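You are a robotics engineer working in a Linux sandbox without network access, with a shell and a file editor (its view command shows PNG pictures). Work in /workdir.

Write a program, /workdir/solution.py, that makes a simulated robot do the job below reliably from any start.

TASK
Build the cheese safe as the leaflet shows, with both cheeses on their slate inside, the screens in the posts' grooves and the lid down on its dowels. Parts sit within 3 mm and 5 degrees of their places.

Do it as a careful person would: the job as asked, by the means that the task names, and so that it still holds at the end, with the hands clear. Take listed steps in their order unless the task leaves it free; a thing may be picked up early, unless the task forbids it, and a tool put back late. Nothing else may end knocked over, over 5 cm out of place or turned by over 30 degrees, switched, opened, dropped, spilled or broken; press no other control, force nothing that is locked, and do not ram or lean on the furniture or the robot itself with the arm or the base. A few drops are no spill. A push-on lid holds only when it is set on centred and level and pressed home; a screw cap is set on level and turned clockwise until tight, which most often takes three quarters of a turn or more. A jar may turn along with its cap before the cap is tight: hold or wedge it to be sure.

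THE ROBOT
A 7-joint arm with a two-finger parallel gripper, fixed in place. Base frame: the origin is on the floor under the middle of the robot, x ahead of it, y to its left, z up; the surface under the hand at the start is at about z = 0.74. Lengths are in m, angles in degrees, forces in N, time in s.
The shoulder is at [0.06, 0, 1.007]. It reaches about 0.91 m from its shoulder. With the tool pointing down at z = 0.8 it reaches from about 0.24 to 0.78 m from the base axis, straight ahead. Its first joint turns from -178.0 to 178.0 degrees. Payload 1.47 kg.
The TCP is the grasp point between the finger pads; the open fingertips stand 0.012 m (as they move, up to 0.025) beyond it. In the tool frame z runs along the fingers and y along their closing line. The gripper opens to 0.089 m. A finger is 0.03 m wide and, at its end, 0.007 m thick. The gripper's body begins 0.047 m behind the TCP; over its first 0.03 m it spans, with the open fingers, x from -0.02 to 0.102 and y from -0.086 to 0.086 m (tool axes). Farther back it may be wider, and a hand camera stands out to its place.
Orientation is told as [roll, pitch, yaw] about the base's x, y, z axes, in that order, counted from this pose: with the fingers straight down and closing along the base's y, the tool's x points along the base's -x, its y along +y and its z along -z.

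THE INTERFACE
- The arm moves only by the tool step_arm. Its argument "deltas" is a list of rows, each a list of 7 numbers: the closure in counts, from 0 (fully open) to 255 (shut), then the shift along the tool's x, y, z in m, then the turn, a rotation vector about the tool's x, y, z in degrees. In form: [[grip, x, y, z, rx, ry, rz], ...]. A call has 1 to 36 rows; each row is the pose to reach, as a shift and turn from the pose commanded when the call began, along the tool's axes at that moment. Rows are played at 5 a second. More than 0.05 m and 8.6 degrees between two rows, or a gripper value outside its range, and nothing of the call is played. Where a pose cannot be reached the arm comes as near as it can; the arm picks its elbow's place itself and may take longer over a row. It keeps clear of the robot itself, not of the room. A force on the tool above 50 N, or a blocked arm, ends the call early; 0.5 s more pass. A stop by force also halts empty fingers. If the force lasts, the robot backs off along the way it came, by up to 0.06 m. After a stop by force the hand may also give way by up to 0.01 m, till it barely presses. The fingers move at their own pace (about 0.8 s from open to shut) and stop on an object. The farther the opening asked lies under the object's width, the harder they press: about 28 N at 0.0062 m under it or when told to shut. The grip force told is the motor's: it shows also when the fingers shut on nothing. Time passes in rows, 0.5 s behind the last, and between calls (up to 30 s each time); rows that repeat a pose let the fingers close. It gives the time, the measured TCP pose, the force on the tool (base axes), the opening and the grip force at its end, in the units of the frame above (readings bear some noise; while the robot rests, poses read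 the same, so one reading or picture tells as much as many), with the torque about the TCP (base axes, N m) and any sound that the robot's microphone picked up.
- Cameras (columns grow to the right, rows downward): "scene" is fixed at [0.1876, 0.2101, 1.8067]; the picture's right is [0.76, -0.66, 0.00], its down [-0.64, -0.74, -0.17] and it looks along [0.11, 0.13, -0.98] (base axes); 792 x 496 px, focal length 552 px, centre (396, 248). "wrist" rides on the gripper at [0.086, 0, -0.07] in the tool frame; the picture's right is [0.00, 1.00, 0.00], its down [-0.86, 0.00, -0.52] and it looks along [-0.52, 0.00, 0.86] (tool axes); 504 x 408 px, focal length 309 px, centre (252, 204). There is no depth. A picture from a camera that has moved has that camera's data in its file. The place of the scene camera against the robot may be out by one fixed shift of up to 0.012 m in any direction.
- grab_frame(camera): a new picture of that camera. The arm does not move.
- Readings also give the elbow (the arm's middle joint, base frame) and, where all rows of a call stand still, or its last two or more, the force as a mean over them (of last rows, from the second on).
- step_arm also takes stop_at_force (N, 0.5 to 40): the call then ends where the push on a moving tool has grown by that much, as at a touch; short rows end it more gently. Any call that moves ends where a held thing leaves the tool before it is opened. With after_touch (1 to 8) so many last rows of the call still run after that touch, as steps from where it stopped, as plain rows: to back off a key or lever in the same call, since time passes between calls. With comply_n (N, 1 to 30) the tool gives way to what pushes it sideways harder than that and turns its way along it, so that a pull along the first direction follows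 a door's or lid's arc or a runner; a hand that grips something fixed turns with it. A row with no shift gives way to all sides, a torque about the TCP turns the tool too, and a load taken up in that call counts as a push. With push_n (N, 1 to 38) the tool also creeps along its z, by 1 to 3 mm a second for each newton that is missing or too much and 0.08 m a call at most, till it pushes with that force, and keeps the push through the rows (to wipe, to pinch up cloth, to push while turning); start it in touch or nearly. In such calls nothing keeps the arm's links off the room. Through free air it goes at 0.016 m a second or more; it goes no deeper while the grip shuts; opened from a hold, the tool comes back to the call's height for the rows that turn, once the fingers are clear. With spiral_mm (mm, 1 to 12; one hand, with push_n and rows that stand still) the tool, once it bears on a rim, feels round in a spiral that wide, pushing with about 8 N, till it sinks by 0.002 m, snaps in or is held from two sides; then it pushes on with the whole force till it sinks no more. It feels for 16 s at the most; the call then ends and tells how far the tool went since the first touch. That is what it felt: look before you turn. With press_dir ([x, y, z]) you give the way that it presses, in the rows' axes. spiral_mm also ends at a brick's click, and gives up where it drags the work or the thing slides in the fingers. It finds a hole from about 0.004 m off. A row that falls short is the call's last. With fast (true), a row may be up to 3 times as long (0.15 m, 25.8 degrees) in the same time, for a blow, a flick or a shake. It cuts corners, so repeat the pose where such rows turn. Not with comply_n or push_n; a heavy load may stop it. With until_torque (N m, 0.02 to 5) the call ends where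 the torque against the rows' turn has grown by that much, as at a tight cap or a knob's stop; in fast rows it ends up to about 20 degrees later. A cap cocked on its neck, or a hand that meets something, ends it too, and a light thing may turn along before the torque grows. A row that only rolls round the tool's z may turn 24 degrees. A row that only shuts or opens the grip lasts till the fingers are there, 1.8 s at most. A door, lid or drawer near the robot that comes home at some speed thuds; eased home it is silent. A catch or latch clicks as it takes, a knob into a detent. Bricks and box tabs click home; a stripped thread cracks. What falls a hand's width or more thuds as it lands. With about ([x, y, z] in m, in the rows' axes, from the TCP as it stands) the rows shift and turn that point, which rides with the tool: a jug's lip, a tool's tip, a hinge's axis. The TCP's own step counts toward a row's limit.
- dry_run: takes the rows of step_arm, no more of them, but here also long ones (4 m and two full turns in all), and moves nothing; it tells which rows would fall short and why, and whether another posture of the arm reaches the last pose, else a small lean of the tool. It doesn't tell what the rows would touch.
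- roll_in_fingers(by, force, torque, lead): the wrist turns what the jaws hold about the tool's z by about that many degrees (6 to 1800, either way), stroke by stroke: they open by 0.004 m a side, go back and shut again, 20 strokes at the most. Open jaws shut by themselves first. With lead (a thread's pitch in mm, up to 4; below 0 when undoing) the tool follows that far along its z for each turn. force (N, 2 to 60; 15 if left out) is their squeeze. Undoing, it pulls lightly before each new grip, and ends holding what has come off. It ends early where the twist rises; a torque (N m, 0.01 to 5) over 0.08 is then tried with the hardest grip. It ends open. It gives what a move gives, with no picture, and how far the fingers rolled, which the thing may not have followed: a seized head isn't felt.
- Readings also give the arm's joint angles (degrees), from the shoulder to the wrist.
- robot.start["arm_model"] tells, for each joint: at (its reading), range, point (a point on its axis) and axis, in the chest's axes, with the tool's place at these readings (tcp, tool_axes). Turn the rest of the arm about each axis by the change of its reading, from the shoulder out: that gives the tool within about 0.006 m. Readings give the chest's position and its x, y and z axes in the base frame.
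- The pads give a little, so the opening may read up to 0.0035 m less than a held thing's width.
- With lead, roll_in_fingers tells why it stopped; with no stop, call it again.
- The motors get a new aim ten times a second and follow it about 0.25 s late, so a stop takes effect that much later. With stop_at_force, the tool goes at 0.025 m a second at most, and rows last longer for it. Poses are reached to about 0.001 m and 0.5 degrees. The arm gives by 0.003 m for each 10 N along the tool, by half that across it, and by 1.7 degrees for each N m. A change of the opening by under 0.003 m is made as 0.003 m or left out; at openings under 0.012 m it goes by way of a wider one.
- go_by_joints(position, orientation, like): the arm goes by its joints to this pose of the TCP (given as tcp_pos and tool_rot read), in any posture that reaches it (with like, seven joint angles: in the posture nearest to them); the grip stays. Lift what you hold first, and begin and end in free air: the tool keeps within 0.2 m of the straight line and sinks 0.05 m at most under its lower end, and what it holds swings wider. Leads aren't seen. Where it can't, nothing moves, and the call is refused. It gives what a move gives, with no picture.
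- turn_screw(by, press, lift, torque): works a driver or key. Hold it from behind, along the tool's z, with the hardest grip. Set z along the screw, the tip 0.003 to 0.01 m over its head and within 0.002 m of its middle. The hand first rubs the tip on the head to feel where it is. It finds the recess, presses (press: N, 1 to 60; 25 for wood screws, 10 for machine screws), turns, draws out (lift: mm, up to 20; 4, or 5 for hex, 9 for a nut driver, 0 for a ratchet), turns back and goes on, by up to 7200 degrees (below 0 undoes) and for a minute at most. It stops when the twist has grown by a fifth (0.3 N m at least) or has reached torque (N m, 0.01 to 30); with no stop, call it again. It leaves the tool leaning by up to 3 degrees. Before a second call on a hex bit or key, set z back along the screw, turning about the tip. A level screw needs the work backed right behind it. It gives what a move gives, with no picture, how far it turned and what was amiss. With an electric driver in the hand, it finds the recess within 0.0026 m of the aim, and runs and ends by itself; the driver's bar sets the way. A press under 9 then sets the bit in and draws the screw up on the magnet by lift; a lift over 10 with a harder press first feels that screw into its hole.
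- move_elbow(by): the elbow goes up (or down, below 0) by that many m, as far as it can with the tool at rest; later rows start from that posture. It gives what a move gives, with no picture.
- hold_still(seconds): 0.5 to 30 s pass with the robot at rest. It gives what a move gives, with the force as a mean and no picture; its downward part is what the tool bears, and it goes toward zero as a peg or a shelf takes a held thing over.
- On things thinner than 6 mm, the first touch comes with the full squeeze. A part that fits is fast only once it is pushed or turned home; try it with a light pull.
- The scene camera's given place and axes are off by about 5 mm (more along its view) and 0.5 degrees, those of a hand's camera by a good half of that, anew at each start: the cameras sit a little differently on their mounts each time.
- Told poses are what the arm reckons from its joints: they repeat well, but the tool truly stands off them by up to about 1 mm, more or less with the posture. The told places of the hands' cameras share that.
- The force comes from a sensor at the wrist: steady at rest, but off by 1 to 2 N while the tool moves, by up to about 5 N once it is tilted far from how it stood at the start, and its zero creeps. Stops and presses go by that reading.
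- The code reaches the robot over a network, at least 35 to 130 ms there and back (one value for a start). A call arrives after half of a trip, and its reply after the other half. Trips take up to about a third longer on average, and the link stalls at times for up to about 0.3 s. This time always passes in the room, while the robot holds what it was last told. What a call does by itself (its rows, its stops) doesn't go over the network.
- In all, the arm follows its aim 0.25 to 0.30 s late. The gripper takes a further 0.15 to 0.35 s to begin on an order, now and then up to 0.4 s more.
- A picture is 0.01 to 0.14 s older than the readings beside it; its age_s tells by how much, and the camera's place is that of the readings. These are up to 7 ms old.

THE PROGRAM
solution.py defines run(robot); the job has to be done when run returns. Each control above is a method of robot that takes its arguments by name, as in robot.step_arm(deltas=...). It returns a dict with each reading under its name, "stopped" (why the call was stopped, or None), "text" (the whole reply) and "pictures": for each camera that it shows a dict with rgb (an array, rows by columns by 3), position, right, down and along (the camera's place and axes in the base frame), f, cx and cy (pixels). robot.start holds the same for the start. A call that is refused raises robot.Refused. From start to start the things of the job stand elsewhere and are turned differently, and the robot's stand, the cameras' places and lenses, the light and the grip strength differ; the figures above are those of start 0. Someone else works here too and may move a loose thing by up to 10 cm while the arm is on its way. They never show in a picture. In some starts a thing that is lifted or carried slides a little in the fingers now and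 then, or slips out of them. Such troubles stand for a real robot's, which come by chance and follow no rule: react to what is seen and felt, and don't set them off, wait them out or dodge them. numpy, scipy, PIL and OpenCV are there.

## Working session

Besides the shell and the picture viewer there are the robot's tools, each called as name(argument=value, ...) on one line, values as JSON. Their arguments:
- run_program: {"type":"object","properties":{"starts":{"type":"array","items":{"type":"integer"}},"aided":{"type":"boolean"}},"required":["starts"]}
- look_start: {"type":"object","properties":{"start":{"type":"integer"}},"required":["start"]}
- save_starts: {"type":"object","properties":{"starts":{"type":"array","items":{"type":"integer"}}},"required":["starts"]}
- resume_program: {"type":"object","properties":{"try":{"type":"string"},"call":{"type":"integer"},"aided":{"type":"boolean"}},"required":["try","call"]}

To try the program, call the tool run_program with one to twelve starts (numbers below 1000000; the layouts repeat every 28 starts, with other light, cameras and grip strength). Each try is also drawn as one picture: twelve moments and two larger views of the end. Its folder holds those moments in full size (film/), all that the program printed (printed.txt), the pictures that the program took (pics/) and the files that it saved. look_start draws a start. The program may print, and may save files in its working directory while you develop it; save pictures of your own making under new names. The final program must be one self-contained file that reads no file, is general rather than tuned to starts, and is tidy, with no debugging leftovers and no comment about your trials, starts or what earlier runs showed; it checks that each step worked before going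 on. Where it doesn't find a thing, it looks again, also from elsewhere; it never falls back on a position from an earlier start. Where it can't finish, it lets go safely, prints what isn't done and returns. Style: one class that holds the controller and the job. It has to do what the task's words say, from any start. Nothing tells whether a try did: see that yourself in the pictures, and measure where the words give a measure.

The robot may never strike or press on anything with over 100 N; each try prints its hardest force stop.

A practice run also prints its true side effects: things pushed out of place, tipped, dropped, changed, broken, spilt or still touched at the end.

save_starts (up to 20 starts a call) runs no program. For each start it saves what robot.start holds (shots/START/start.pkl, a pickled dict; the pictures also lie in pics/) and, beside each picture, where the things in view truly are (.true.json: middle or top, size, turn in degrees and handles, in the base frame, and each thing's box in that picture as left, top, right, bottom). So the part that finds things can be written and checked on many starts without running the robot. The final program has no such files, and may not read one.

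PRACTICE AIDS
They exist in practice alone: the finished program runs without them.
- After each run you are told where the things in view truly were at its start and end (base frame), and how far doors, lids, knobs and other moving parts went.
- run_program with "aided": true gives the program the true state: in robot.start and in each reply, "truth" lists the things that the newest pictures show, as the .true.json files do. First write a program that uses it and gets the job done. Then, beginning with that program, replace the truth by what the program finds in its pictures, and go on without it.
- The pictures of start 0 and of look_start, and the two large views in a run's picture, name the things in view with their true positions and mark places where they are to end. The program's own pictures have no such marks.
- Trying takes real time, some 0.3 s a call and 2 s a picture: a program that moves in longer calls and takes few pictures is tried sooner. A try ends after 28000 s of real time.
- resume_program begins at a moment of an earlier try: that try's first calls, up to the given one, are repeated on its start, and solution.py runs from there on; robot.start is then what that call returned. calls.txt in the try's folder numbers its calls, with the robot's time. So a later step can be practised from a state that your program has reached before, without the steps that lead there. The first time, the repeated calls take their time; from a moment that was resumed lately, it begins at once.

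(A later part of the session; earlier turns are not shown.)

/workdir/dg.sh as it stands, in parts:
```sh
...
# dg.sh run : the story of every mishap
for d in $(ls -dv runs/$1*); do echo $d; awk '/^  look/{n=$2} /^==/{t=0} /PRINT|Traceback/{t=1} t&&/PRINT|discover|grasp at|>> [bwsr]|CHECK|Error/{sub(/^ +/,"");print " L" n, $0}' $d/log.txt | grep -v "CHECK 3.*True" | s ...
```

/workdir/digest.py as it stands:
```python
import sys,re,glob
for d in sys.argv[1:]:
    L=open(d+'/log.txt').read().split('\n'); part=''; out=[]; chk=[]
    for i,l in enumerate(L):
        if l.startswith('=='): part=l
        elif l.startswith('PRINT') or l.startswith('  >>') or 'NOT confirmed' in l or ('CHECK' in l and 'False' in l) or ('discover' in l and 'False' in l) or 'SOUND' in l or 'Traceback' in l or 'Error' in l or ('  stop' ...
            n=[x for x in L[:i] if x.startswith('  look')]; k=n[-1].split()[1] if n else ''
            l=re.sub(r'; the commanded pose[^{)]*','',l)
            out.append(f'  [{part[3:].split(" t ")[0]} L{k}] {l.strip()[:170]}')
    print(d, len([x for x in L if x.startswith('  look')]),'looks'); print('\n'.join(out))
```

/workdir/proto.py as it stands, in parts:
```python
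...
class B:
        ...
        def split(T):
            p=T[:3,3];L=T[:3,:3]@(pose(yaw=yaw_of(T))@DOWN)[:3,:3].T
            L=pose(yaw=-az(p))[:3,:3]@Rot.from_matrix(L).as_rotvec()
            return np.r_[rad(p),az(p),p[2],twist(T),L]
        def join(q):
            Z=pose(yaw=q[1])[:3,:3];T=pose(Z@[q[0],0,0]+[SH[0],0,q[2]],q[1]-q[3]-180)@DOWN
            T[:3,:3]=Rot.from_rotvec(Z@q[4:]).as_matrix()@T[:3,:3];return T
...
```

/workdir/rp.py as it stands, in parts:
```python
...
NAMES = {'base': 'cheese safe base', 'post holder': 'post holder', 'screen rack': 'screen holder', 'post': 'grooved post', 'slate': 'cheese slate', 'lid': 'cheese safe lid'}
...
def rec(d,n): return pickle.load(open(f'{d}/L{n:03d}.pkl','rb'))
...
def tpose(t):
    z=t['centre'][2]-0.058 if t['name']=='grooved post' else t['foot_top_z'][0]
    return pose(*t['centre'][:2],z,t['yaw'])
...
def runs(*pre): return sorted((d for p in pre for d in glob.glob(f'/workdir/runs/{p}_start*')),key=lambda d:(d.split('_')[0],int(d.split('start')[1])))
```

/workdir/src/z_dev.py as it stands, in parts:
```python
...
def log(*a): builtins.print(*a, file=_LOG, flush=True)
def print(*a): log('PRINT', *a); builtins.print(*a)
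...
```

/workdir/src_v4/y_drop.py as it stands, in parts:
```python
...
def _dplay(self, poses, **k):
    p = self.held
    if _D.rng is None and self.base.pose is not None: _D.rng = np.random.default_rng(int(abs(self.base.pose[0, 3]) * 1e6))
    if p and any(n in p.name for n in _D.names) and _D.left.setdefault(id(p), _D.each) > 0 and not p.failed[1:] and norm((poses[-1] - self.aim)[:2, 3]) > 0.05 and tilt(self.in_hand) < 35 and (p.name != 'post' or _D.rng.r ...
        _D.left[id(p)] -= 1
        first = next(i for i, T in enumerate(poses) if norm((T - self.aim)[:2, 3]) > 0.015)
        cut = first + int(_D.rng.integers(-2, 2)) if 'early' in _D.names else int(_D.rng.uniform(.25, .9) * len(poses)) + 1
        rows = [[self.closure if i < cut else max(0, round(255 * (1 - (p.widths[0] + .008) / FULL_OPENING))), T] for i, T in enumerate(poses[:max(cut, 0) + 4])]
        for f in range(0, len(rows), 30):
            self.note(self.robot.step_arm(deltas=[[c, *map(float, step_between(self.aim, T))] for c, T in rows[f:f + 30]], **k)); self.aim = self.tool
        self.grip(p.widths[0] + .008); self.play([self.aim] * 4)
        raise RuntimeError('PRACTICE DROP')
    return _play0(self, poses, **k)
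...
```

run_program(starts=[5,7,9,10,12,26,42,58,59,63,64,55], aided=true)

```text
start 5: the program ran to its end; ended at 645 s after 370 calls; force stops 0; side effects: none; picture: runs/045_start5/film.png
truly, at the start (base frame, m): cheese safe base middle [0.486, 0.437, 0.75], turned -89.0 degrees; grooved post middle [0.099, 0.559, 0.818], turned -33.0 degrees; grooved post middle [0.147, 0.527, 0.818], turned -33.0 degrees; grooved post middle [0.196, 0.495, 0.818], turned -33.0 degrees; grooved post middle [0.244, 0.463, 0.818], turned -33.0 degrees; short screen middle [0.269, 0.622, 0.805], turned -22.0 degrees; short screen middle [0.284, 0.659, 0.805], turned -22.0 degrees; long screen middle [0.299, 0.696, 0.805], turned -22.0 degrees; long screen middle [0.314, 0.733, 0.805], turned -22.0 degrees; cheese slate middle [0.553, 0.125, 0.775], turned -111.0 degrees; round cheese middle [0.416, 0.248, 0.755], turned 22.0 degrees; square cheese middle [0.668, 0.062, 0.753], turned 47.0 degrees; cheese safe lid middle [0.724, 0.232, 0.762], turned -40.0 degrees; post holder middle [0.172, 0.511, 0.75], turned -33.0 degrees; screen holder middle [0.292, 0.678, 0.754], turned -22.0 degrees
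truly, at the end (base frame, m): cheese safe base middle [0.486, 0.437, 0.75], turned -89.0 degrees; grooved post middle [0.422, 0.351, 0.818], turned -90.0 degrees; grooved post middle [0.551, 0.352, 0.818], turned -179.0 degrees; grooved post middle [0.42, 0.521, 0.818], turned -89.0 degrees; grooved post middle [0.55, 0.522, 0.818], turned -89.0 degrees; cheese safe lid middle [0.487, 0.437, 0.897], turned 91.0 degrees; cheese safe leaflet middle [0.752, 0.589, 0.873], turned -45.0 degrees
round cheese: the arm was stopped (stopped in row 5: the held thing left the tool; the commanded pose is now the measured one); trying again
The cheese safe is built.

start 7: the program ran to its end; ended at 952 s after 519 calls; force stops 0; side effects: none; picture: runs/045_start7/film.png
truly, at the start (base frame, m): cheese safe base middle [0.367, 0.481, 0.75], turned 5.0 degrees; grooved post middle [-0.01, 0.614, 0.818], turned -46.0 degrees; grooved post middle [0.03, 0.572, 0.818], turned -46.0 degrees; grooved post middle [0.07, 0.53, 0.818], turned -46.0 degrees; grooved post middle [0.11, 0.488, 0.818], turned -46.0 degrees; short screen middle [0.109, 0.677, 0.805], turned -51.0 degrees; short screen middle [0.141, 0.702, 0.805], turned -51.0 degrees; long screen middle [0.172, 0.727, 0.805], turned -51.0 degrees; long screen middle [0.203, 0.752, 0.805], turned -51.0 degrees; cheese slate middle [0.427, 0.216, 0.775], turned -43.0 degrees; round cheese middle [0.408, 0.107, 0.755], turned 138.0 degrees; square cheese middle [0.504, 0.055, 0.753], turned -42.0 degrees; cheese safe lid middle [0.632, 0.267, 0.762], turned -136.0 degrees
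truly, at the end (base frame, m): cheese safe base middle [0.367, 0.481, 0.75], turned 5.0 degrees; grooved post middle [0.287, 0.41, 0.818], turned 5.0 degrees; grooved post middle [0.457, 0.424, 0.818], turned -175.0 degrees; grooved post middle [0.277, 0.539, 0.818], turned -85.0 degrees; grooved post middle [0.446, 0.553, 0.818], turned -85.0 degrees; cheese safe lid middle [0.367, 0.482, 0.897], turned 5.0 degrees; cheese safe leaflet middle [0.666, 0.581, 0.873], turned -46.0 degrees
round cheese: the arm was stopped (stopped in row 16: the held thing left the tool; the commanded pose is now the measured one); trying again
round cheese: it has moved; trying again
round cheese: it has moved; trying again
round cheese: it has moved; trying again
round cheese: it has moved; trying again
round cheese: the fingers didn't get it; trying again
square cheese: it has moved; trying again
The cheese safe is built.

start 9: the program ran to its end; ended at 596 s after 324 calls; force stops 0; side effects: none; picture: runs/045_start9/film.png
truly, at the start (base frame, m): cheese safe base middle [0.345, 0.394, 0.75], turned -60.0 degrees; grooved post middle [0.025, 0.624, 0.818], turned -42.0 degrees; grooved post middle [0.068, 0.585, 0.818], turned -42.0 degrees; grooved post middle [0.111, 0.546, 0.818], turned -42.0 degrees; grooved post middle [0.154, 0.507, 0.818], turned -42.0 degrees; short screen middle [0.216, 0.627, 0.805], turned -43.0 degrees; short screen middle [0.243, 0.657, 0.805], turned -43.0 degrees; long screen middle [0.27, 0.686, 0.805], turned -43.0 degrees; long screen middle [0.297, 0.715, 0.805], turned -43.0 degrees; cheese slate middle [0.421, 0.141, 0.775], turned 98.0 degrees; round cheese middle [0.451, -0.014, 0.755], turned -127.0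 degrees; square cheese middle [0.534, 0.011, 0.753], turned -65.0 degrees; cheese safe lid middle [0.585, 0.224, 0.762], turned -54.0 degrees
truly, at the end (base frame, m): cheese safe base middle [0.345, 0.395, 0.75], turned -60.0 degrees; grooved post middle [0.332, 0.289, 0.818], turned -60.0 degrees; grooved post middle [0.246, 0.436, 0.818], turned -150.0 degrees; grooved post middle [0.444, 0.355, 0.818], turned -150.0 degrees; grooved post middle [0.358, 0.502, 0.818], turned -150.0 degrees; cheese safe lid middle [0.345, 0.396, 0.897], turned -60.0 degrees; cheese safe leaflet middle [0.683, 0.497, 0.873], turned -64.0 degrees
The cheese safe is built.

start 10: the program ran to its end; ended at 704 s after 377 calls; force stops 0; side effects: none; picture: runs/045_start10/film.png
truly, at the start (base frame, m): cheese safe base middle [0.385, 0.32, 0.75], turned 128.0 degrees; grooved post middle [0.081, 0.595, 0.818], turned -45.0 degrees; grooved post middle [0.123, 0.554, 0.818], turned -45.0 degrees; grooved post middle [0.164, 0.513, 0.818], turned -45.0 degrees; grooved post middle [0.205, 0.472, 0.818], turned -45.0 degrees; short screen middle [0.308, 0.564, 0.805], turned -40.0 degrees; short screen middle [0.333, 0.595, 0.805], turned -40.0 degrees; long screen middle [0.359, 0.626, 0.805], turned -40.0 degrees; long screen middle [0.385, 0.656, 0.805], turned -40.0 degrees; cheese slate middle [0.417, 0.098, 0.775], turned -59.0 degrees; round cheese middle [0.365, 0.016, 0.755], turned 131.0 degrees; square cheese middle [0.457, -0.06, 0.753], turned -107.0 degrees; cheese safe lid middle [0.639, 0.101, 0.762], turned -136.0 degrees; cheese safe leaflet middle [0.688, 0.524, 0.873], turned -55.0 degrees; screen holder middle [0.346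, 0.61, 0.754], turned -40.0 degrees
truly, at the end (base frame, m): cheese safe base middle [0.385, 0.32, 0.75], turned 127.0 degrees; grooved post middle [0.385, 0.213, 0.818], turned -52.0 degrees; grooved post middle [0.282, 0.348, 0.818], turned -142.0 degrees; grooved post middle [0.488, 0.292, 0.818], turned -143.0 degrees; grooved post middle [0.385, 0.427, 0.818], turned -144.0 degrees; short screen middle [0.333, 0.388, 0.817], turned 38.0 degrees; cheese safe lid middle [0.385, 0.32, 0.897], turned -52.0 degrees
round cheese: the arm was stopped (stopped in row 13: the held thing left the tool; the commanded pose is now the measured one); trying again
round cheese: the fingers didn't get it; trying again
The cheese safe is built.

start 12: the program ran to its end; ended at 566 s after 310 calls; force stops 0; side effects: none; picture: runs/045_start12/film.png
truly, at the start (base frame, m): cheese safe base middle [0.384, 0.402, 0.75], turned 25.0 degrees; grooved post middle [0.011, 0.616, 0.818], turned -35.0 degrees; grooved post middle [0.058, 0.583, 0.818], turned -35.0 degrees; grooved post middle [0.106, 0.549, 0.818], turned -35.0 degrees; grooved post middle [0.153, 0.516, 0.818], turned -35.0 degrees; short screen middle [0.154, 0.633, 0.805], turned -52.0 degrees; short screen middle [0.186, 0.657, 0.805], turned -52.0 degrees; long screen middle [0.217, 0.682, 0.805], turned -52.0 degrees; long screen middle [0.249, 0.706, 0.805], turned -52.0 degrees; cheese slate middle [0.455, 0.107, 0.775], turned -59.0 degrees; round cheese middle [0.496, -0.022, 0.755], turned 128.0 degrees; square cheese middle [0.632, 0.06, 0.753], turned -50.0 degrees; cheese safe lid middle [0.577, 0.219, 0.762], turned -46.0 degrees; post holder middle [0.082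, 0.566, 0.75], turned -35.0 degrees; screen holder middle [0.201, 0.669, 0.754], turned -52.0 degrees
truly, at the end (base frame, m): cheese safe base middle [0.384, 0.402, 0.75], turned 25.0 degrees; grooved post middle [0.333, 0.308, 0.818], turned -65.0 degrees; grooved post middle [0.489, 0.378, 0.818], turned -156.0 degrees; grooved post middle [0.434, 0.497, 0.818], turned -156.0 degrees; cheese safe lid middle [0.384, 0.402, 0.897], turned 24.0 degrees; cheese safe leaflet middle [0.561, 0.625, 0.873], turned -40.0 degrees
The cheese safe is built.

start 26: the program ran to its end; ended at 615 s after 329 calls; force stops 0; side effects: none; picture: runs/045_start26/film.png
truly, at the start (base frame, m): cheese safe base middle [0.416, 0.488, 0.75], turned 130.0 degrees; grooved post middle [-0.014, 0.569, 0.818], turned -52.0 degrees; grooved post middle [0.022, 0.524, 0.818], turned -52.0 degrees; grooved post middle [0.057, 0.478, 0.818], turned -52.0 degrees; grooved post middle [0.093, 0.432, 0.818], turned -52.0 degrees; short screen middle [0.101, 0.624, 0.805], turned -39.0 degrees; short screen middle [0.126, 0.656, 0.805], turned -39.0 degrees; long screen middle [0.151, 0.687, 0.805], turned -39.0 degrees; long screen middle [0.176, 0.718, 0.805], turned -39.0 degrees; cheese slate middle [0.313, 0.293, 0.775], turned -172.0 degrees; round cheese middle [0.518, 0.112, 0.755], turned 118.0 degrees; square cheese middle [0.447, 0.067, 0.753], turned -144.0 degrees; cheese safe lid middle [0.636, 0.3, 0.762], turned -150.0 degrees; post holder middle [0.04, 0.501, 0.75], turned -52.0 degrees; screen holder middle [0.139, 0.671, 0.754], turned -39.0 degrees
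truly, at the end (base frame, m): cheese safe base middle [0.416, 0.488, 0.75], turned 130.0 degrees; grooved post middle [0.421, 0.38, 0.818], turned -50.0 degrees; grooved post middle [0.312, 0.511, 0.818], turned -140.0 degrees; grooved post middle [0.52, 0.464, 0.818], turned -140.0 degrees; grooved post middle [0.411, 0.594, 0.818], turned -140.0 degrees; long screen middle [0.365, 0.446, 0.817], turned -50.0 degrees; cheese safe lid middle [0.416, 0.487, 0.897], turned -51.0 degrees; cheese safe leaflet middle [0.489, 0.718, 0.873], turned -40.0 degrees
The cheese safe is built.

start 42: the program ran to its end; ended at 633 s after 338 calls; force stops 0; side effects: none; picture: runs/045_start42/film.png
truly, at the start (base frame, m): cheese safe base middle [0.366, 0.494, 0.75], turned 33.0 degrees; grooved post middle [-0.084, 0.595, 0.818], turned -40.0 degrees; grooved post middle [-0.04, 0.557, 0.818], turned -40.0 degrees; grooved post middle [0.004, 0.52, 0.818], turned -40.0 degrees; grooved post middle [0.048, 0.482, 0.818], turned -40.0 degrees; short screen middle [0.131, 0.651, 0.805], turned -51.0 degrees; short screen middle [0.162, 0.676, 0.805], turned -51.0 degrees; long screen middle [0.193, 0.701, 0.805], turned -51.0 degrees; long screen middle [0.225, 0.726, 0.805], turned -51.0 degrees; cheese slate middle [0.407, 0.152, 0.775], turned -35.0 degrees; round cheese middle [0.548, 0.084, 0.755], turned 26.0 degrees; square cheese middle [0.512, 0.207, 0.753], turned 174.0 degrees; cheese safe lid middle [0.607, 0.311, 0.762], turned -44.0 degrees
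truly, at the end (base frame, m): cheese safe base middle [0.366, 0.494, 0.75], turned 33.0 degrees; grooved post middle [0.331, 0.393, 0.818], turned -57.0 degrees; grooved post middle [0.26, 0.501, 0.818], turned -147.0 degrees; grooved post middle [0.473, 0.486, 0.818], turned -147.0 degrees; grooved post middle [0.402, 0.595, 0.818], turned -146.0 degrees; cheese safe lid middle [0.366, 0.494, 0.897], turned 33.0 degrees; cheese safe leaflet middle [0.579, 0.656, 0.873], turned -38.0 degrees
The cheese safe is built.

start 58: the program ran to its end; ended at 554 s after 319 calls; force stops 0; side effects: none; picture: runs/045_start58/film.png
truly, at the start (base frame, m): cheese safe base middle [0.446, 0.338, 0.75], turned -139.0 degrees; grooved post middle [0.163, 0.556, 0.818], turned -58.0 degrees; grooved post middle [0.193, 0.506, 0.818], turned -58.0 degrees; grooved post middle [0.224, 0.457, 0.818], turned -58.0 degrees; grooved post middle [0.254, 0.408, 0.818], turned -58.0 degrees; short screen middle [0.34, 0.542, 0.805], turned -33.0 degrees; short screen middle [0.362, 0.576, 0.805], turned -33.0 degrees; long screen middle [0.384, 0.609, 0.805], turned -33.0 degrees; long screen middle [0.406, 0.643, 0.805], turned -33.0 degrees; cheese slate middle [0.604, 0.166, 0.775], turned -45.0 degrees; round cheese middle [0.567, 0.022, 0.755], turned -171.0 degrees; square cheese middle [0.433, 0.121, 0.753], turned -83.0 degrees; cheese safe lid middle [0.816, 0.24, 0.762], turned -150.0 degrees; post holder middle [0.208, 0.482, 0.75], turned -58.0 degrees; screen holder middle [0.373, 0.592, 0.754], turned -33.0 degrees
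truly, at the end (base frame, m): cheese safe base middle [0.446, 0.338, 0.75], turned -139.0 degrees; grooved post middle [0.339, 0.331, 0.818], turned -49.0 degrees; grooved post middle [0.425, 0.233, 0.818], turned -138.0 degrees; grooved post middle [0.467, 0.443, 0.818], turned -139.0 degrees; grooved post middle [0.553, 0.346, 0.818], turned 41.0 degrees; cheese safe lid middle [0.447, 0.339, 0.897], turned -139.0 degrees
The cheese safe is built.

start 59: the program ran to its end; ended at 594 s after 330 calls; force stops 0; side effects: none; picture: runs/045_start59/film.png
truly, at the start (base frame, m): cheese safe base middle [0.363, 0.437, 0.75], turned -108.0 degrees; grooved post middle [-0.001, 0.61, 0.818], turned -57.0 degrees; grooved post middle [0.031, 0.562, 0.818], turned -57.0 degrees; grooved post middle [0.062, 0.513, 0.818], turned -57.0 degrees; grooved post middle [0.094, 0.464, 0.818], turned -57.0 degrees; short screen middle [0.2, 0.617, 0.805], turned -44.0 degrees; short screen middle [0.228, 0.646, 0.805], turned -44.0 degrees; long screen middle [0.256, 0.675, 0.805], turned -44.0 degrees; long screen middle [0.284, 0.703, 0.805], turned -44.0 degrees; cheese slate middle [0.408, 0.133, 0.775], turned -58.0 degrees; round cheese middle [0.184, 0.304, 0.755], turned 130.0 degrees; square cheese middle [0.479, 0.011, 0.753], turned -21.0 degrees; cheese safe lid middle [0.592, 0.193, 0.762], turned -48.0 degrees
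truly, at the end (base frame, m): cheese safe base middle [0.363, 0.438, 0.75], turned -108.0 degrees; grooved post middle [0.275, 0.376, 0.818], turned -108.0 degrees; grooved post middle [0.399, 0.336, 0.818], turned -108.0 degrees; grooved post middle [0.327, 0.539, 0.818], turned -108.0 degrees; grooved post middle [0.451, 0.499, 0.818], turned -107.0 degrees; cheese safe lid middle [0.363, 0.438, 0.897], turned 72.0 degrees; cheese safe leaflet middle [0.535, 0.685, 0.873], turned -54.0 degrees
The cheese safe is built.

start 63: the program ran to its end; ended at 650 s after 363 calls; force stops 0; side effects: none; picture: runs/045_start63/film.png
truly, at the start (base frame, m): cheese safe base middle [0.367, 0.481, 0.75], turned 5.0 degrees; grooved post middle [-0.01, 0.614, 0.818], turned -46.0 degrees; grooved post middle [0.03, 0.572, 0.818], turned -46.0 degrees; grooved post middle [0.07, 0.53, 0.818], turned -46.0 degrees; grooved post middle [0.11, 0.488, 0.818], turned -46.0 degrees; short screen middle [0.109, 0.677, 0.805], turned -51.0 degrees; short screen middle [0.141, 0.702, 0.805], turned -51.0 degrees; long screen middle [0.172, 0.727, 0.805], turned -51.0 degrees; long screen middle [0.203, 0.752, 0.805], turned -51.0 degrees; cheese slate middle [0.427, 0.216, 0.775], turned -43.0 degrees; round cheese middle [0.408, 0.107, 0.755], turned 138.0 degrees; square cheese middle [0.504, 0.055, 0.753], turned -42.0 degrees; cheese safe lid middle [0.632, 0.267, 0.762], turned -136.0 degrees
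truly, at the end (base frame, m): cheese safe base middle [0.368, 0.481, 0.75], turned 4.0 degrees; grooved post middle [0.288, 0.41, 0.818], turned 5.0 degrees; grooved post middle [0.458, 0.423, 0.818], turned -176.0 degrees; grooved post middle [0.279, 0.54, 0.818], turned -86.0 degrees; grooved post middle [0.448, 0.552, 0.818], turned -86.0 degrees; short screen middle [0.284, 0.476, 0.817], turned -86.0 degrees; cheese safe lid middle [0.368, 0.481, 0.897], turned 4.0 degrees; cheese safe leaflet middle [0.666, 0.581, 0.873], turned -46.0 degrees
post: it doesn't go home; trying again
The cheese safe is built.

start 64: the program ran to its end; ended at 647 s after 357 calls; force stops 0; side effects: none; picture: runs/045_start64/film.png
truly, at the start (base frame, m): cheese safe base middle [0.482, 0.165, 0.75], turned -93.0 degrees; grooved post middle [0.305, 0.534, 0.818], turned -86.0 degrees; grooved post middle [0.309, 0.476, 0.818], turned -86.0 degrees; grooved post middle [0.312, 0.418, 0.818], turned -86.0 degrees; grooved post middle [0.316, 0.36, 0.818], turned -86.0 degrees; short screen middle [0.435, 0.492, 0.805], turned -93.0 degrees; short screen middle [0.475, 0.49, 0.805], turned -93.0 degrees; long screen middle [0.515, 0.488, 0.805], turned -93.0 degrees; long screen middle [0.555, 0.486, 0.805], turned -93.0 degrees; cheese slate middle [0.392, -0.046, 0.775], turned -165.0 degrees; round cheese middle [0.453, -0.167, 0.755], turned 28.0 degrees; square cheese middle [0.442, -0.253, 0.753], turned -101.0 degrees; cheese safe lid middle [0.615, -0.128, 0.762], turned 9.0 degrees
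truly, at the end (base frame, m): cheese safe base middle [0.482, 0.165, 0.75], turned -93.0 degrees; grooved post middle [0.413, 0.084, 0.818], turned -95.0 degrees; grooved post middle [0.422, 0.254, 0.818], turned 177.0 degrees; grooved post middle [0.543, 0.077, 0.818], turned 177.0 degrees; grooved post middle [0.552, 0.247, 0.818], turned 177.0 degrees; long screen middle [0.418, 0.169, 0.817], turned -93.0 degrees; cheese safe lid middle [0.483, 0.165, 0.897], turned 87.0 degrees
short screen: it doesn't go squarely into the grooves; trying again
The cheese safe is built.

start 55: the program ran to its end; ended at 594 s after 348 calls; force stops 0; side effects: none; picture: runs/045_start55/film.png
truly, at the start (base frame, m): cheese safe base middle [0.444, 0.266, 0.75], turned 35.0 degrees; grooved post middle [0.153, 0.501, 0.818], turned -61.0 degrees; grooved post middle [0.181, 0.45, 0.818], turned -61.0 degrees; grooved post middle [0.208, 0.399, 0.818], turned -61.0 degrees; grooved post middle [0.236, 0.348, 0.818], turned -61.0 degrees; short screen middle [0.323, 0.544, 0.805], turned -38.0 degrees; short screen middle [0.348, 0.575, 0.805], turned -38.0 degrees; long screen middle [0.372, 0.607, 0.805], turned -38.0 degrees; long screen middle [0.396, 0.639, 0.805], turned -38.0 degrees; cheese slate middle [0.479, 0.038, 0.775], turned -58.0 degrees; round cheese middle [0.371, 0.098, 0.755], turned 34.0 degrees; square cheese middle [0.53, -0.085, 0.753], turned -175.0 degrees; cheese safe lid middle [0.699, 0.071, 0.762], turned 22.0 degrees
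truly, at the end (base frame, m): cheese safe base middle [0.443, 0.266, 0.75], turned 35.0 degrees; grooved post middle [0.336, 0.27, 0.818], turned -55.0 degrees; grooved post middle [0.411, 0.164, 0.818], turned -145.0 degrees; grooved post middle [0.475, 0.368, 0.818], turned -144.0 degrees; grooved post middle [0.551, 0.262, 0.818], turned -144.0 degrees; short screen middle [0.374, 0.217, 0.817], turned -55.0 degrees; long screen middle [0.406, 0.319, 0.817], turned -145.0 degrees; cheese safe lid middle [0.443, 0.267, 0.897], turned 35.0 degrees
post: it slipped out; trying again
The cheese safe is built.
```

```bash
cd /workdir && for d in $(ls -dv runs/038_* runs/04[345]_*); do echo -n "${d:5}: "; sed -n '/== round/,/== short/p' $d/log.txt | awk '/grip 0.04[01][0-9] ->/||/grip 0.042[0-9] ->/||/grip 0.03/{printf "[%s>%s %sN] ",$2,$4,$5} /left the tool/&&/stop /{printf "DROP "} /HELD/&&!h{printf "held z %s ",$0~/round/?"r":"s"; match($0,/\[[^]]*\]/); printf "%s ",substr($0,RSTART,RLENGTH); h=1} /grip/{h=0}' | sed 's/  */ /g' | cut -c1-210; echo; done; python acc.py $(ls -dv runs/045_*)
```

```text
038_start55: [0.0422>0.044 3.6N] held z r [ -0.5 -0.1 -44.5] [0.0402>0.0416 6.7N] held z s [ 0.3 -0.1 -26.3] 

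038_start56: [0.0422>0.0435 2.3N] held z r [ 0.9 0.6 -26.2] [0.0402>0.0422 3.1N] held z s [ -0.4 0.6 -24.6] 

038_start57: [0.0422>0.0432 3.0N] held z r [ -0.6 -0.5 -26.3] [0.0402>0.0419 4.3N] held z s [ -1.1 -0.5 -25.4] 

038_start58: [0.0422>0.0432 3.5N] held z r [ -0.2 0.5 -25.6] [0.0402>0.042 4.5N] held z s [ -1. 0.5 -25.2] 

038_start59: [0.0422>0.0432 10.4N] DROP held z r [ -0.5 -0.6 -47.3] [0.0402>0.0419 4.8N] held z s [ -0. -0.8 -25. ] 

038_start60: [0.0422>0.0432 1.5N] held z r [ -0.6 0.6 -25.4] [0.0422>0.0432 2.7N] held z r [ -0.4 0.5 -26.2] [0.0402>0.0416 5.0N] held z s [ -0.4 -0. -27. ] 

038_start61: [0.0422>0.0436 3.1N] held z r [ 0.1 -0.1 -25.9] [0.0402>0.042 3.0N] held z s [ 0.1 -0. -26. ] 

038_start62: [0.0422>0.0432 2.6N] held z r [ 0.2 0.7 -26.6] [0.0402>0.0419 4.9N] held z s [ -1.1 0.5 -25.4] 

038_start63: [0.0422>0.043 2.3N] held z r [ 0.3 -0. -26.1] [0.0402>0.0416 4.6N] held z s [ -0.4 -0. -25.3] 

038_start64: [0.0422>0.0437 3.4N] held z r [ 0.6 -0.1 -25.4] [0.0402>0.042 3.1N] held z s [ 0.5 -0.1 -26.1] 

038_start65: [0.0422>0.0432 20.2N] held z r [ -0.4 -0.4 -26.8] [0.0402>0.0419 4.4N] held z s [ -0.9 -0.5 -25.8] 

038_start66: [0.0422>0.0432 1.5N] held z r [ -0.5 0.2 -25.9] [0.0402>0.0416 4.2N] held z s [ -1.6 0.3 -27.3] 

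043_start59: [0.0418>0.0436 3.9N] held z r [ 0.5 -0. -26.9] [0.0402>0.0419 3.6N] held z s [ -1.2 -0.5 -26.6] 

043_start61: [0.0418>0.0436 4.0N] held z r [ 0. -0.1 -26.5] [0.0402>0.042 3.4N] held z s [ -0. 0.1 -22.5] 

044_start59: [0.0418>0.0432 3.8N] DROP 

044_start61: [0.0418>0.0436 5.4N] held z r [ -0.1 -0.1 -25.8] [0.0402>0.042 3.4N] held z s [ 0.4 0.2 -26.3] 

045_start5: [0.0418>0.0435 4.2N] DROP [0.0418>0.0435 3.4N] held z r [ -0.1 0.5 -26.4] [0.0402>0.0415 4.4N] held z s [ -0.4 0.1 -25.2] 

045_start7: [0.0418>0.0436 5.0N] DROP [0.0418>0.0419 0.1N] [0.0418>0.0436 4.2N] held z r [ 1.2 -0.6 -26.8] [0.0402>0.0416 3.9N] held z s [ -2.2 -0.6 -24.9] 

045_start9: [0.0418>0.0432 2.4N] held z r [ 0.7 0.4 -26.3] [0.0402>0.0419 4.8N] held z s [ -0.8 0.2 -26.2] 

045_start10: [0.0418>0.0436 4.2N] DROP [0.0418>0.042 0.4N] [0.0418>0.0436 4.0N] held z r [ 1. 0.9 -26.6] [0.0402>0.042 4.5N] held z s [ -0.2 0.5 -26. ] 

045_start12: [0.0418>0.0437 4.4N] held z r [ 0. -0.3 -25.7] [0.0402>0.042 4.3N] held z s [ -1. -0.4 -25.6] 

045_start26: [0.0418>0.0432 3.0N] held z r [ 0.8 0.2 -27. ] [0.0402>0.0419 3.7N] held z s [ -0.6 0.3 -24.7] 

045_start42: [0.0418>0.0435 5.8N] held z r [ 0.5 0. -26.6] [0.0402>0.0416 5.1N] held z s [ -0.4 -0.2 -25.8] 

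045_start55: [0.0418>0.0432 2.9N] held z r [ -0.5 -0.6 -31.3] [0.0402>0.0419 4.3N] held z s [ -0.9 -0.6 -26.1] 

045_start58: [0.0418>0.0432 4.4N] held z r [ 0.4 0.5 -25.9] [0.0402>0.042 4.6N] held z s [ -0.8 0.5 -25. ] 

045_start59: [0.0418>0.0436 5.4N] held z r [ -0.1 -0.4 -29. ] [0.0402>0.0419 4.2N] held z s [ -1.2 -0.4 -25.9] 

045_start63: [0.0418>0.0437 6.9N] held z r [ 1. 0.4 -26. ] [0.0402>0.042 3.9N] held z s [ -0.9 0.6 -29.5] 

045_start64: [0.0418>0.0437 3.4N] held z r [ 0.4 -0.5 -26.2] [0.0402>0.0415 3.2N] held z s [ 0.4 -0.4 -26.1] 

045_start5   [-1.3  0.2] [-0.3  0.8] [ 0.7 -0.5] | [ 1.3  0.9  0.8  1.2] | seen [ 0.0  0.0  0.1] [ 0.9  1.3  1.7]
045_start7   [-0.9 -0.3] [ 0.1  1.0] [-0.7 -0.6] | [ 0.9  1.0  0.9  0.7] | seen [ 0.2  0.2  0.2] [ 1.4  0.9  0.9]
045_start9   [-0.6  0.3] [-0.7  0.4] [ 0.9  0.7] | [ 0.7  0.8  1.1  0.7] | seen [ 0.4  0.6  0.4] [ 0.9  0.8  0.9]
045_start10  [ 0.8 -0.6] [-0.6  0.3] [ 0.6 -0.3] | [ 1.0  0.7  0.7  0.0] | seen [ 1.3  1.3  1.5] [ 0.8  1.1  1.1]
045_start12  [-0.1 -0.2] [ 0.4 -0.3] [-0.9 -0.9] | [ 0.2  0.5  1.3  0.2] | seen [ 0.2  0.1  0.1] [ 1.3  1.1  0.6]
045_start26  [-1.0 -0.4] [ 0.6  1.3] [ 0.7  0.2] | [ 1.1  1.5  0.7  0.5] | seen [ 0.9  1.0  0.8] [ 0.7  0.6  1.0]
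045_start42  [-0.2  0.3] [ 0.4 -0.4] [-1.3  0.2] | [ 0.4  0.6  1.3  0.4] | seen [ 0.6  0.4  0.4] [ 0.9  0.5  1.1]
045_start55  [ 0.7 -0.5] [-0.1 -0.1] [-0.7 -0.5] | [ 0.8  0.2  0.8  1.0] | seen [ 0.4  1.0  1.1] [ 1.0  1.0  0.8]
045_start58  [-1.2 -1.4] [-0.1 -1.1] [ 0.4 -0.0] | [ 1.8  1.1  0.4  1.3] | seen [ 0.3  1.0  1.2] [ 1.0  0.6  1.1]
045_start59  [ 1.3  1.5] [ 1.0 -0.5] [ 1.5  0.2] | [ 1.9  1.1  1.5  0.3] | seen [ 1.0  1.5  1.6] [ 0.3  2.0  2.1]
045_start63  [-0.0  1.8] [ 1.8  0.4] [ 0.9  0.1] | [ 1.8  1.8  0.9  0.2] | seen [ 1.1  1.6  1.4] [ 1.1  0.8  0.9]
045_start64  [ 0.4 -0.3] [-0.8  0.6] [-0.6  0.6] | [ 0.5  1.0  0.9  0.7] | seen [ 0.3  0.3  0.5] [ 0.9  0.9  1.1]
[-0.2  0.0  0.1  0.2  0.1 -0.1] [ 0.8  0.8  0.7  0.7  0.9  0.5]
```

```bash
cd /workdir && python - <<'E'
from rp import *
import re,collections
tot=collections.Counter()
for d in runs(*[f'{k:03d}' for k in (15,16,17,18,20,24,25,27,36,37,38,43,44,45)]):
    Ls=open(d+'/log.txt').read().split('\n')
    if any('PRACTICE' in l for l in Ls): tag='(P)'
    else: tag=''
    ev=[];prev=None;part='';k=0
    for l in Ls:
        if l.startswith('=='): part=l[3:].split(' t ')[0];k+=1
        if l.startswith('  stop') and 'left the tool' in l or 'PRINT' in l and 'slipped' in l: ev.append(f'{k}{part[:5]}:OUT')
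        if l.startswith('  look'):
            n=int(l.split()[1]);o=rec(d,n)
            h=o['held']
            if h and o['truth'] and 'things' in o:
                if prev!=n-1 or h=='post':
                    r=o['reading'];T=min((T for nm,T in o['things'] if nm==h),key=lambda T:norm(T[:3,3]+(0,0,.03)-r['tcp_pos']))
                    ts=[t for t in o['truth'] if t['name']==NAMES.get(h,h)]
                    if ts:
                        t=min(ts,key=lambda t:norm(np.subtract(t['centre'],r['tcp_pos'])))
                        dz=(T[2,3]-(0.012 if h=='post' else 0)-t['foot_top_z'][0])*1000
                        if 3<dz<40: ev.append(f"{k}{part[:5]}:{dz:.0f}"+(f"({r['gripper_force']}N)" if 'chee' in h else ''))
                prev=n
    if ev: print(d[-11:],tag,' '.join(ev))
E
```

```text
/015_start5  9short:5
/015_start7  3post:OUT
/015_start8  1post:9 2post:OUT
015_start10  4post:OUT
/016_start7  6round:OUT 9short:7 11long :7
/016_start8  4post:4
/016_start9  5slate:OUT
016_start10  1post:18 6round:OUT
/017_start8  1post:6
018_start11  7squar:OUT
018_start12  8short:6 12lid:4
018_start13  4post:7 5slate:4 10long :4 12lid:4
018_start19  2post:12
018_start20  7squar:OUT
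/020_start1 (P) 3post:4
020_start24 (P) 4post:4
020_start25 (P) 3post:6 12lid:4
020_start26 (P) 2post:6 10long :6 11long :5 12lid:5
020_start27 (P) 2post:3 11long :4
/025_start7 (P) 4post:4 7squar:OUT 10long :13 12lid:5
/025_start8 (P) 4post:4 5slate:7
/025_start9 (P) 10long :12
025_start10 (P) 2post:4 10long :6 11long :OUT
027_start40  10long :OUT
027_start41  3post:18 5slate:4 7squar:7(4.0N)
027_start42  1post:15 4post:26 9short:18 11long :4
027_start46  7squar:6(4.4N)
027_start51  3post:18
027_start52  2post:17
038_start55  6round:19(3.3N) 9short:4
038_start58  11long :8 12lid:OUT 12lid:OUT
038_start59  1post:3 6round:OUT 6round:21(2.3N)
038_start60  6round:OUT
038_start63  11long :5
038_start64  2post:18 8short:4 11long :5
038_start65  11long :OUT
038_start66  3post:10 3post:6
043_start59  10long :6 11long :6
044_start59  6round:OUT
044_start61  11long :5
/045_start5  6round:OUT 11long :5
/045_start7  3post:7 3post:4 6round:OUT 9short:6 11long :4 12lid:3
/045_start9  11long :3
045_start10  6round:OUT
045_start12  5slate:22 8short:5 11long :8
045_start26  5slate:5 9short:19 10long :5 11long :19
045_start42  10long :3
045_start55  2post:6 4post:OUT 6round:5(2.6N) 8short:3
045_start58  1post:7 8short:9
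045_start59  10long :16
045_start63  1post:5 1post:5 1post:3 7squar:6(4.6N) 9short:4 11long :5 12lid:4
045_start64  2post:18 5slate:5 8short:4
```

```bash
cd /workdir && sed -n '/== round/,/== square/p' runs/045_start7/log.txt | awk '/look/{n=$2; z=$6} /discover|grasp at|PRINT|grip|NOT/{print "L" n, z, $0} /match round/&&z<"z=0.9"{print "L" n, z,$0}' | sed 's/  */ /g; s/; the commanded pose[^)]*//' | cut -c1-150; echo; sed -n '/== round/,/== square/p' runs/045_start10/log.txt | awk '/look/{n=$2; z=$6} /discover|grasp at|PRINT|grip|NOT/{print "L" n, z, $0} /match round/&&z<"z=0.9"{print "L" n, z,$0}' | sed 's/  */ /g; s/; the commanded pose[^)]*//' | cut -c1-150 | head -18
```

```text
L grasp at [ 0. 0. 26.] tilt 0 skew 0 lean 0 effort 0.05 seat 0.38 stretch 0.287
L50 z=0.837 match round cheese q=0.93 moved [-0.6 -0.2 0.3 0. 0. 0. ] | vs truth [-0.3 0.9 0.8] yaw -41.6 tilt 0
L51 z=0.766 match round cheese q=0.89 moved [ 0.1 0.1 0.3 0. 0. -0. ] | vs truth [-0.6 0.9 0.8] yaw -41.6 tilt 0
L51 z=0.766 grip 0.0454 -> 0.0452 0.0 F [-0.2, 0.0, 0.0]
L51 z=0.766 grip 0.0418 -> 0.0436 5.0 F [-0.2, 0.1, -0.2]
L51 z=0.766 PRINT round cheese: the arm was stopped (stopped in row 16: the held thing left the tool); trying again
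L51 z=0.766 grip 0.0580 -> 0.0581 0.1 F [-0.1, 0.1, 0.1]
L55 z=1.006 discover round cheese True ([0.42, 0.285, 0.754], 39, 40, '| vs truth [-0.6 -0.1 0.8] yaw -44.8 tilt 52')
L55 z=1.006 grasp at [ 0. 0. 30.] tilt 24 skew 0 lean 25 effort 2.13 seat 5.92 stretch 0.508
L56 z=0.840 match round cheese q=0.81 moved [ 0.6 1.6 -0.1 0.1 0.2 -0.3] | vs truth [-0.9 1.1 -0.4] yaw 44.8 tilt 52
L57 z=0.776 match round cheese q=0.49 moved [-1.6 -3.7 -2.9 -0.3 -0.4 0.7] | vs truth [-0.5 -2.8 1. ] yaw -44.3 tilt 52
L57 z=0.776 NOT confirmed round cheese [0.89]
L57 z=0.776 PRINT round cheese: it has moved; trying again
L57 z=0.776 grip 0.0580 -> 0.0581 0.0 F [0.1, 0.2, -0.5]
L61 z=0.980 discover round cheese True ([0.419, 0.287, 0.752], -18, 34, '| vs truth [-0.7 -0.1 0.4] yaw -12.0 tilt 52')
L61 z=0.980 grasp at [ 0. 0. 28.] tilt 12 skew 0 lean 23 effort 0.54 seat 1.70 stretch 0.493
L62 z=0.844 match round cheese q=0.55 moved [ 0.7 0.2 0.2 -0. 0.5 -0.7] | vs truth [ 0.2 -0. 0.4] yaw -12.8 tilt 52
L63 z=0.775 match round cheese q=0.39 moved [-0.5 2.4 1.6 0. -0.2 0.3] | vs truth [0.5 2.9 0.3] yaw -12.5 tilt 52
L63 z=0.775 NOT confirmed round cheese [0.74]
L63 z=0.775 PRINT round cheese: it has moved; trying again
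L63 z=0.775 grip 0.0580 -> 0.0581 0.2 F [-0.2, 0.3, -0.4]
L67 z=0.980 discover round cheese True ([0.423, 0.308, 0.772], -99, 64, '| vs truth [-1.1 -0.8 0.1] yaw -2.8 tilt 52')
L67 z=0.980 grasp at [-12. 0. 16.] tilt 90 skew 0 lean 26 effort 0.73 seat 234.12 stretch 0.308
L68 z=0.846 match round cheese q=0.56 moved [ 0.1 1. 1.3 0.1 -0. 0.1] | vs truth [-0.3 -2.1 -0.4] yaw -3.0 tilt 52
L69 z=0.776 match round cheese q=0.53 moved [ 1.7 0.6 -1.4 0.6 -0. 0.3] | vs truth [ 0.3 -0.9 -0.7] yaw -3.6 tilt 52
L69 z=0.776 NOT confirmed round cheese [0.4]
L69 z=0.776 PRINT round cheese: it has moved; trying again
L69 z=0.776 grip 0.0580 -> 0.0581 0.1 F [-0.2, 0.1, -0.1]
L73 z=0.980 discover round cheese True ([0.42, 0.285, 0.754], 41, 39, '| vs truth [-0.6 -0.1 0.7] yaw -42.9 tilt 52')
L73 z=0.980 grasp at [ 0. 0. 30.] tilt 24 skew 0 lean 18 effort 0.79 seat 35.48 stretch 0.434
L74 z=0.845 match round cheese q=0.62 moved [ 1.6 0.6 0.4 -0.6 -0.7 1.1] | vs truth [0.2 1.2 0.1] yaw -41.4 tilt 52
L75 z=0.776 match round cheese q=0.44 moved [ 0.7 -0.3 -0.3 -0.5 -0.6 0.9] | vs truth [0.5 1. 0.4] yaw -40.2 tilt 52
L75 z=0.776 NOT confirmed round cheese [0.64]
L75 z=0.776 PRINT round cheese: it has moved; trying again
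L75 z=0.776 grip 0.0580 -> 0.0581 0.1 F [-0.2, 0.3, -0.3]
L79 z=0.980 discover round cheese True ([0.42, 0.285, 0.753], 50, 40, '| vs truth [-0.6 0. 0.4] yaw -33.6 tilt 52')
L79 z=0.980 grasp at [ 0. 0. 30.] tilt 24 skew 0 lean 30 effort 5.84 seat 35.48 stretch 0.529
L80 z=0.838 match round cheese q=0.43 moved [ 0. 0.4 -0.2 -0.5 -0.4 0.8] | vs truth [-1. 0.2 0.1] yaw -32.5 tilt 52
L80 z=0.838 NOT confirmed round cheese [0.89]
L83 z=0.980 discover round cheese True ([0.42, 0.282, 0.759], 85, 64, '| vs truth [-0.8 0.5 0.7] yaw 1.1 tilt 52')
L83 z=0.980 grasp at [-12. 0. 16.] tilt 90 skew 0 lean 26 effort 0.23 seat 234.12 stretch 0.315
L84 z=0.846 match round cheese q=0.83 moved [ 0.1 0.6 0.1 1.2 0.1 -0.6] | vs truth [-1.1 0.6 0.6] yaw -0.3 tilt 52
L85 z=0.776 match round cheese q=0.76 moved [ 0.6 0.1 -0.6 0.2 0. -0.1] | vs truth [-1.1 0.4 -0.1] yaw -0.5 tilt 52
L85 z=0.776 grip 0.0454 -> 0.0449 0.0 F [-0.2, 0.0, 0.0]
L85 z=0.776 grip 0.0418 -> 0.0419 0.1 F [-0.2, 0.0, 0.0]
L85 z=0.776 PRINT round cheese: the fingers didn't get it; trying again
L85 z=0.776 grip 0.0580 -> 0.0581 0.1 F [0.0, 0.1, -0.1]
L89 z=0.981 discover round cheese True ([0.417, 0.268, 0.74], -139, 0, '| vs truth [-0.1 0.2 0.5] yaw 32.1 tilt 0')
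L89 z=0.981 grasp at [ 0. 0. 26.] tilt 0 skew 0 lean 0 effort 0.02 seat 0.39 stretch 0.370
L90 z=0.836 match round cheese q=0.93 moved [-0. -0.3 0. 0. 0. -0.1] | vs truth [-0.3 0.4 0.5] yaw 32.0 tilt 0
L91 z=0.766 match round cheese q=0.93 moved [ 0.3 -0.3 0.2 0. 0. 0.4] | vs truth [-0.7 0.5 0.7] yaw 32.4 tilt 0
L91 z=0.766 grip 0.0454 -> 0.0449 0.0 F [-0.1, 0.1, -0.3]
L91 z=0.766 grip 0.0418 -> 0.0436 4.2 F [-0.1, 0.1, -0.1]
L92 z=0.877 match round cheese q=0.84 moved [ 0.6 -0.6 -0.7 -0.2 -0.1 0.1] | vs truth [-1.2 0.5 0.3] yaw 36.5 tilt 0
L92 z=0.877 match round cheese q=0.84 moved [ 0.7 -0.7 3.3 -0.2 -0.1 0.1] | vs truth [-1.3 0.5 0.3] yaw 36.5 tilt 0
L93 z=0.805 match round cheese q=0.86 moved [-0.1 0.2 -0.5 -0. -0.1 0. ] | vs truth [-1.8 0.9 0.2] yaw 36.5 tilt 0
L93 z=0.805 match round cheese q=0.86 moved [-0. 0.1 3.5 -0.1 -0.2 0. ] | vs truth [-1.9 0.9 0.1] yaw 36.5 tilt 0
L93 z=0.805 grip 0.0580 -> 0.0581 0.0 F [0.0, 0.0, -0.1]
L94 z=0.863 match round cheese q=0.92 moved [-0.1 -0.4 0. 0. 0. 0.1] | vs truth [-0.8 0.5 0.5] yaw 37.6 tilt 0

L grasp at [ 0. 0. 26.] tilt 0 skew 0 lean 0 effort 0.07 seat 0.54 stretch 0.230
L45 z=0.836 match round cheese q=0.91 moved [-0.4 0.2 0.3 0. 0. 0.2] | vs truth [-0.2 -0.6 0.8] yaw 36.2 tilt 0
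L46 z=0.766 match round cheese q=0.87 moved [-0.2 0.4 -0.6 0. 0. -0.4] | vs truth [-0.7 -0.6 -0.1] yaw 35.8 tilt 0
L46 z=0.766 grip 0.0454 -> 0.0456 0.0 F [-0.2, 0.1, -0.2]
L46 z=0.766 grip 0.0418 -> 0.0436 4.2 F [-0.2, 0.3, 0.2]
L46 z=0.766 PRINT round cheese: the arm was stopped (stopped in row 13: the held thing left the tool); trying again
L46 z=0.766 grip 0.0580 -> 0.0576 0.1 F [0.0, 0.3, -0.3]
L50 z=1.006 discover round cheese True ([0.383, 0.083, 0.756], -153, 53, '| vs truth [-0.5 -0.4 0.8] yaw -1.0 tilt 53')
L50 z=1.006 grasp at [-12. 0. 16.] tilt 90 skew 0 lean 38 effort 0.50 seat 245.11 stretch 0.420
L51 z=0.845 match round cheese q=0.91 moved [-0.7 -0.1 -1.1 -0.8 -0.1 0.6] | vs truth [0.7 0.1 0.8] yaw 0.0 tilt 53
L52 z=0.776 match round cheese q=0.82 moved [ 1.3 0.3 1. -0.2 -0. 0.2] | vs truth [-0.5 -0.8 0.4] yaw 0.3 tilt 53
L52 z=0.776 grip 0.0454 -> 0.0456 0.0 F [-0.2, 0.0, 0.2]
L52 z=0.776 grip 0.0418 -> 0.042 0.4 F [-0.3, -0.1, 0.0]
L52 z=0.776 PRINT round cheese: the fingers didn't get it; trying again
L52 z=0.776 grip 0.0580 -> 0.0576 0.0 F [-0.1, 0.1, 0.0]
L56 z=0.980 discover round cheese True ([0.394, 0.088, 0.74], -64, 0, '| vs truth [ 0.1 -0.3 0.5] yaw -4.9 tilt 0')
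L56 z=0.980 grasp at [ 0. 0. 26.] tilt 0 skew 0 lean 0 effort 0.07 seat 0.54 stretch 0.270
L57 z=0.836 match round cheese q=0.93 moved [ 0. -0.5 0.2 0. 0. 0. ] | vs truth [-0.3 -0.6 0.7] yaw -4.9 tilt 0
```

```bash
cd /workdir && grep "discover round" runs/045_start5/log.txt | tail -1; python digest.py $(ls -dv runs/045_start{55,63,64,26,12,9,42,58,59}) | grep -v "SOUND\|confirmed base\|is built\|bring_nearer" | cut -c1-170; grep -h ENTER runs/045_*/log.txt | tr -d '[]' | awk '{printf "%s ", $3}'
```

```text
    discover round cheese True ([0.414, 0.255, 0.741], 58, 0, '| vs truth [0.7 0.3 1. ] yaw 31.2 tilt 0')
runs/045_start9 90 looks
  [post L13] >> work_in post
  [post L14] stop None {'push_n': 14, 'spiral_mm': 3, 'press_dir': [0.008726535498373936, -0.0017452619091421202, 0.9999604000354533]} short [  0.7   0.9 -10.    0.2  -0.
runs/045_start12 86 looks
runs/045_start26 92 looks
  [short screen L66] CHECK 1 short screen False [ 0.3  0.8  2.1  0.3 -0.1 -0.1]
  [long screen L77] CHECK 1 long screen False [-0.5  0.1  2.   0.  -0.  -0.1]
runs/045_start42 93 looks
runs/045_start55 95 looks
  [post L28] PRINT post: it slipped out; trying again
  [post L29] >> find post
runs/045_start58 89 looks
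  [post L14] >> work_in post
runs/045_start59 93 looks
  [short screen L63] CHECK 1 short screen False [ 0.3 -2.   1.4 -0.6  0.2 -0.2]
runs/045_start63 99 looks
  [post L15] >> work_in post
  [post L16] stop None {'push_n': 14, 'spiral_mm': 3, 'press_dir': [-0.008726535498373935, -0.005235764461960768, 0.9999482158335471]} short [-2.2  1.8 -2.8  0.8  0.2  0.
  [post L16] PRINT post: it doesn't go home; trying again
runs/045_start64 103 looks
  [short screen L69] PRINT short screen: it doesn't go squarely into the grooves; trying again
  [short screen L71] >> regrip short screen
0.06 -0.04 -0.07 0.03 -0. 0.01 0. -0.01 -0.04 -0.01 -0.02 -0.04 0.03 -0.01 -0.02 -0.01 0.03 -0.02 0.05 0.04 -0.03 0.01 -0.01 0. -0.06 -0.01 0.06 -0. -0.03 -0.04 0.03 0.01 -0.01 0.02 -0. 0.03 -0.02 0.02 0.01 0.01 -0.04 -0.02 -0.02 0.03 0. -0.01 -0.03 -0. 
```

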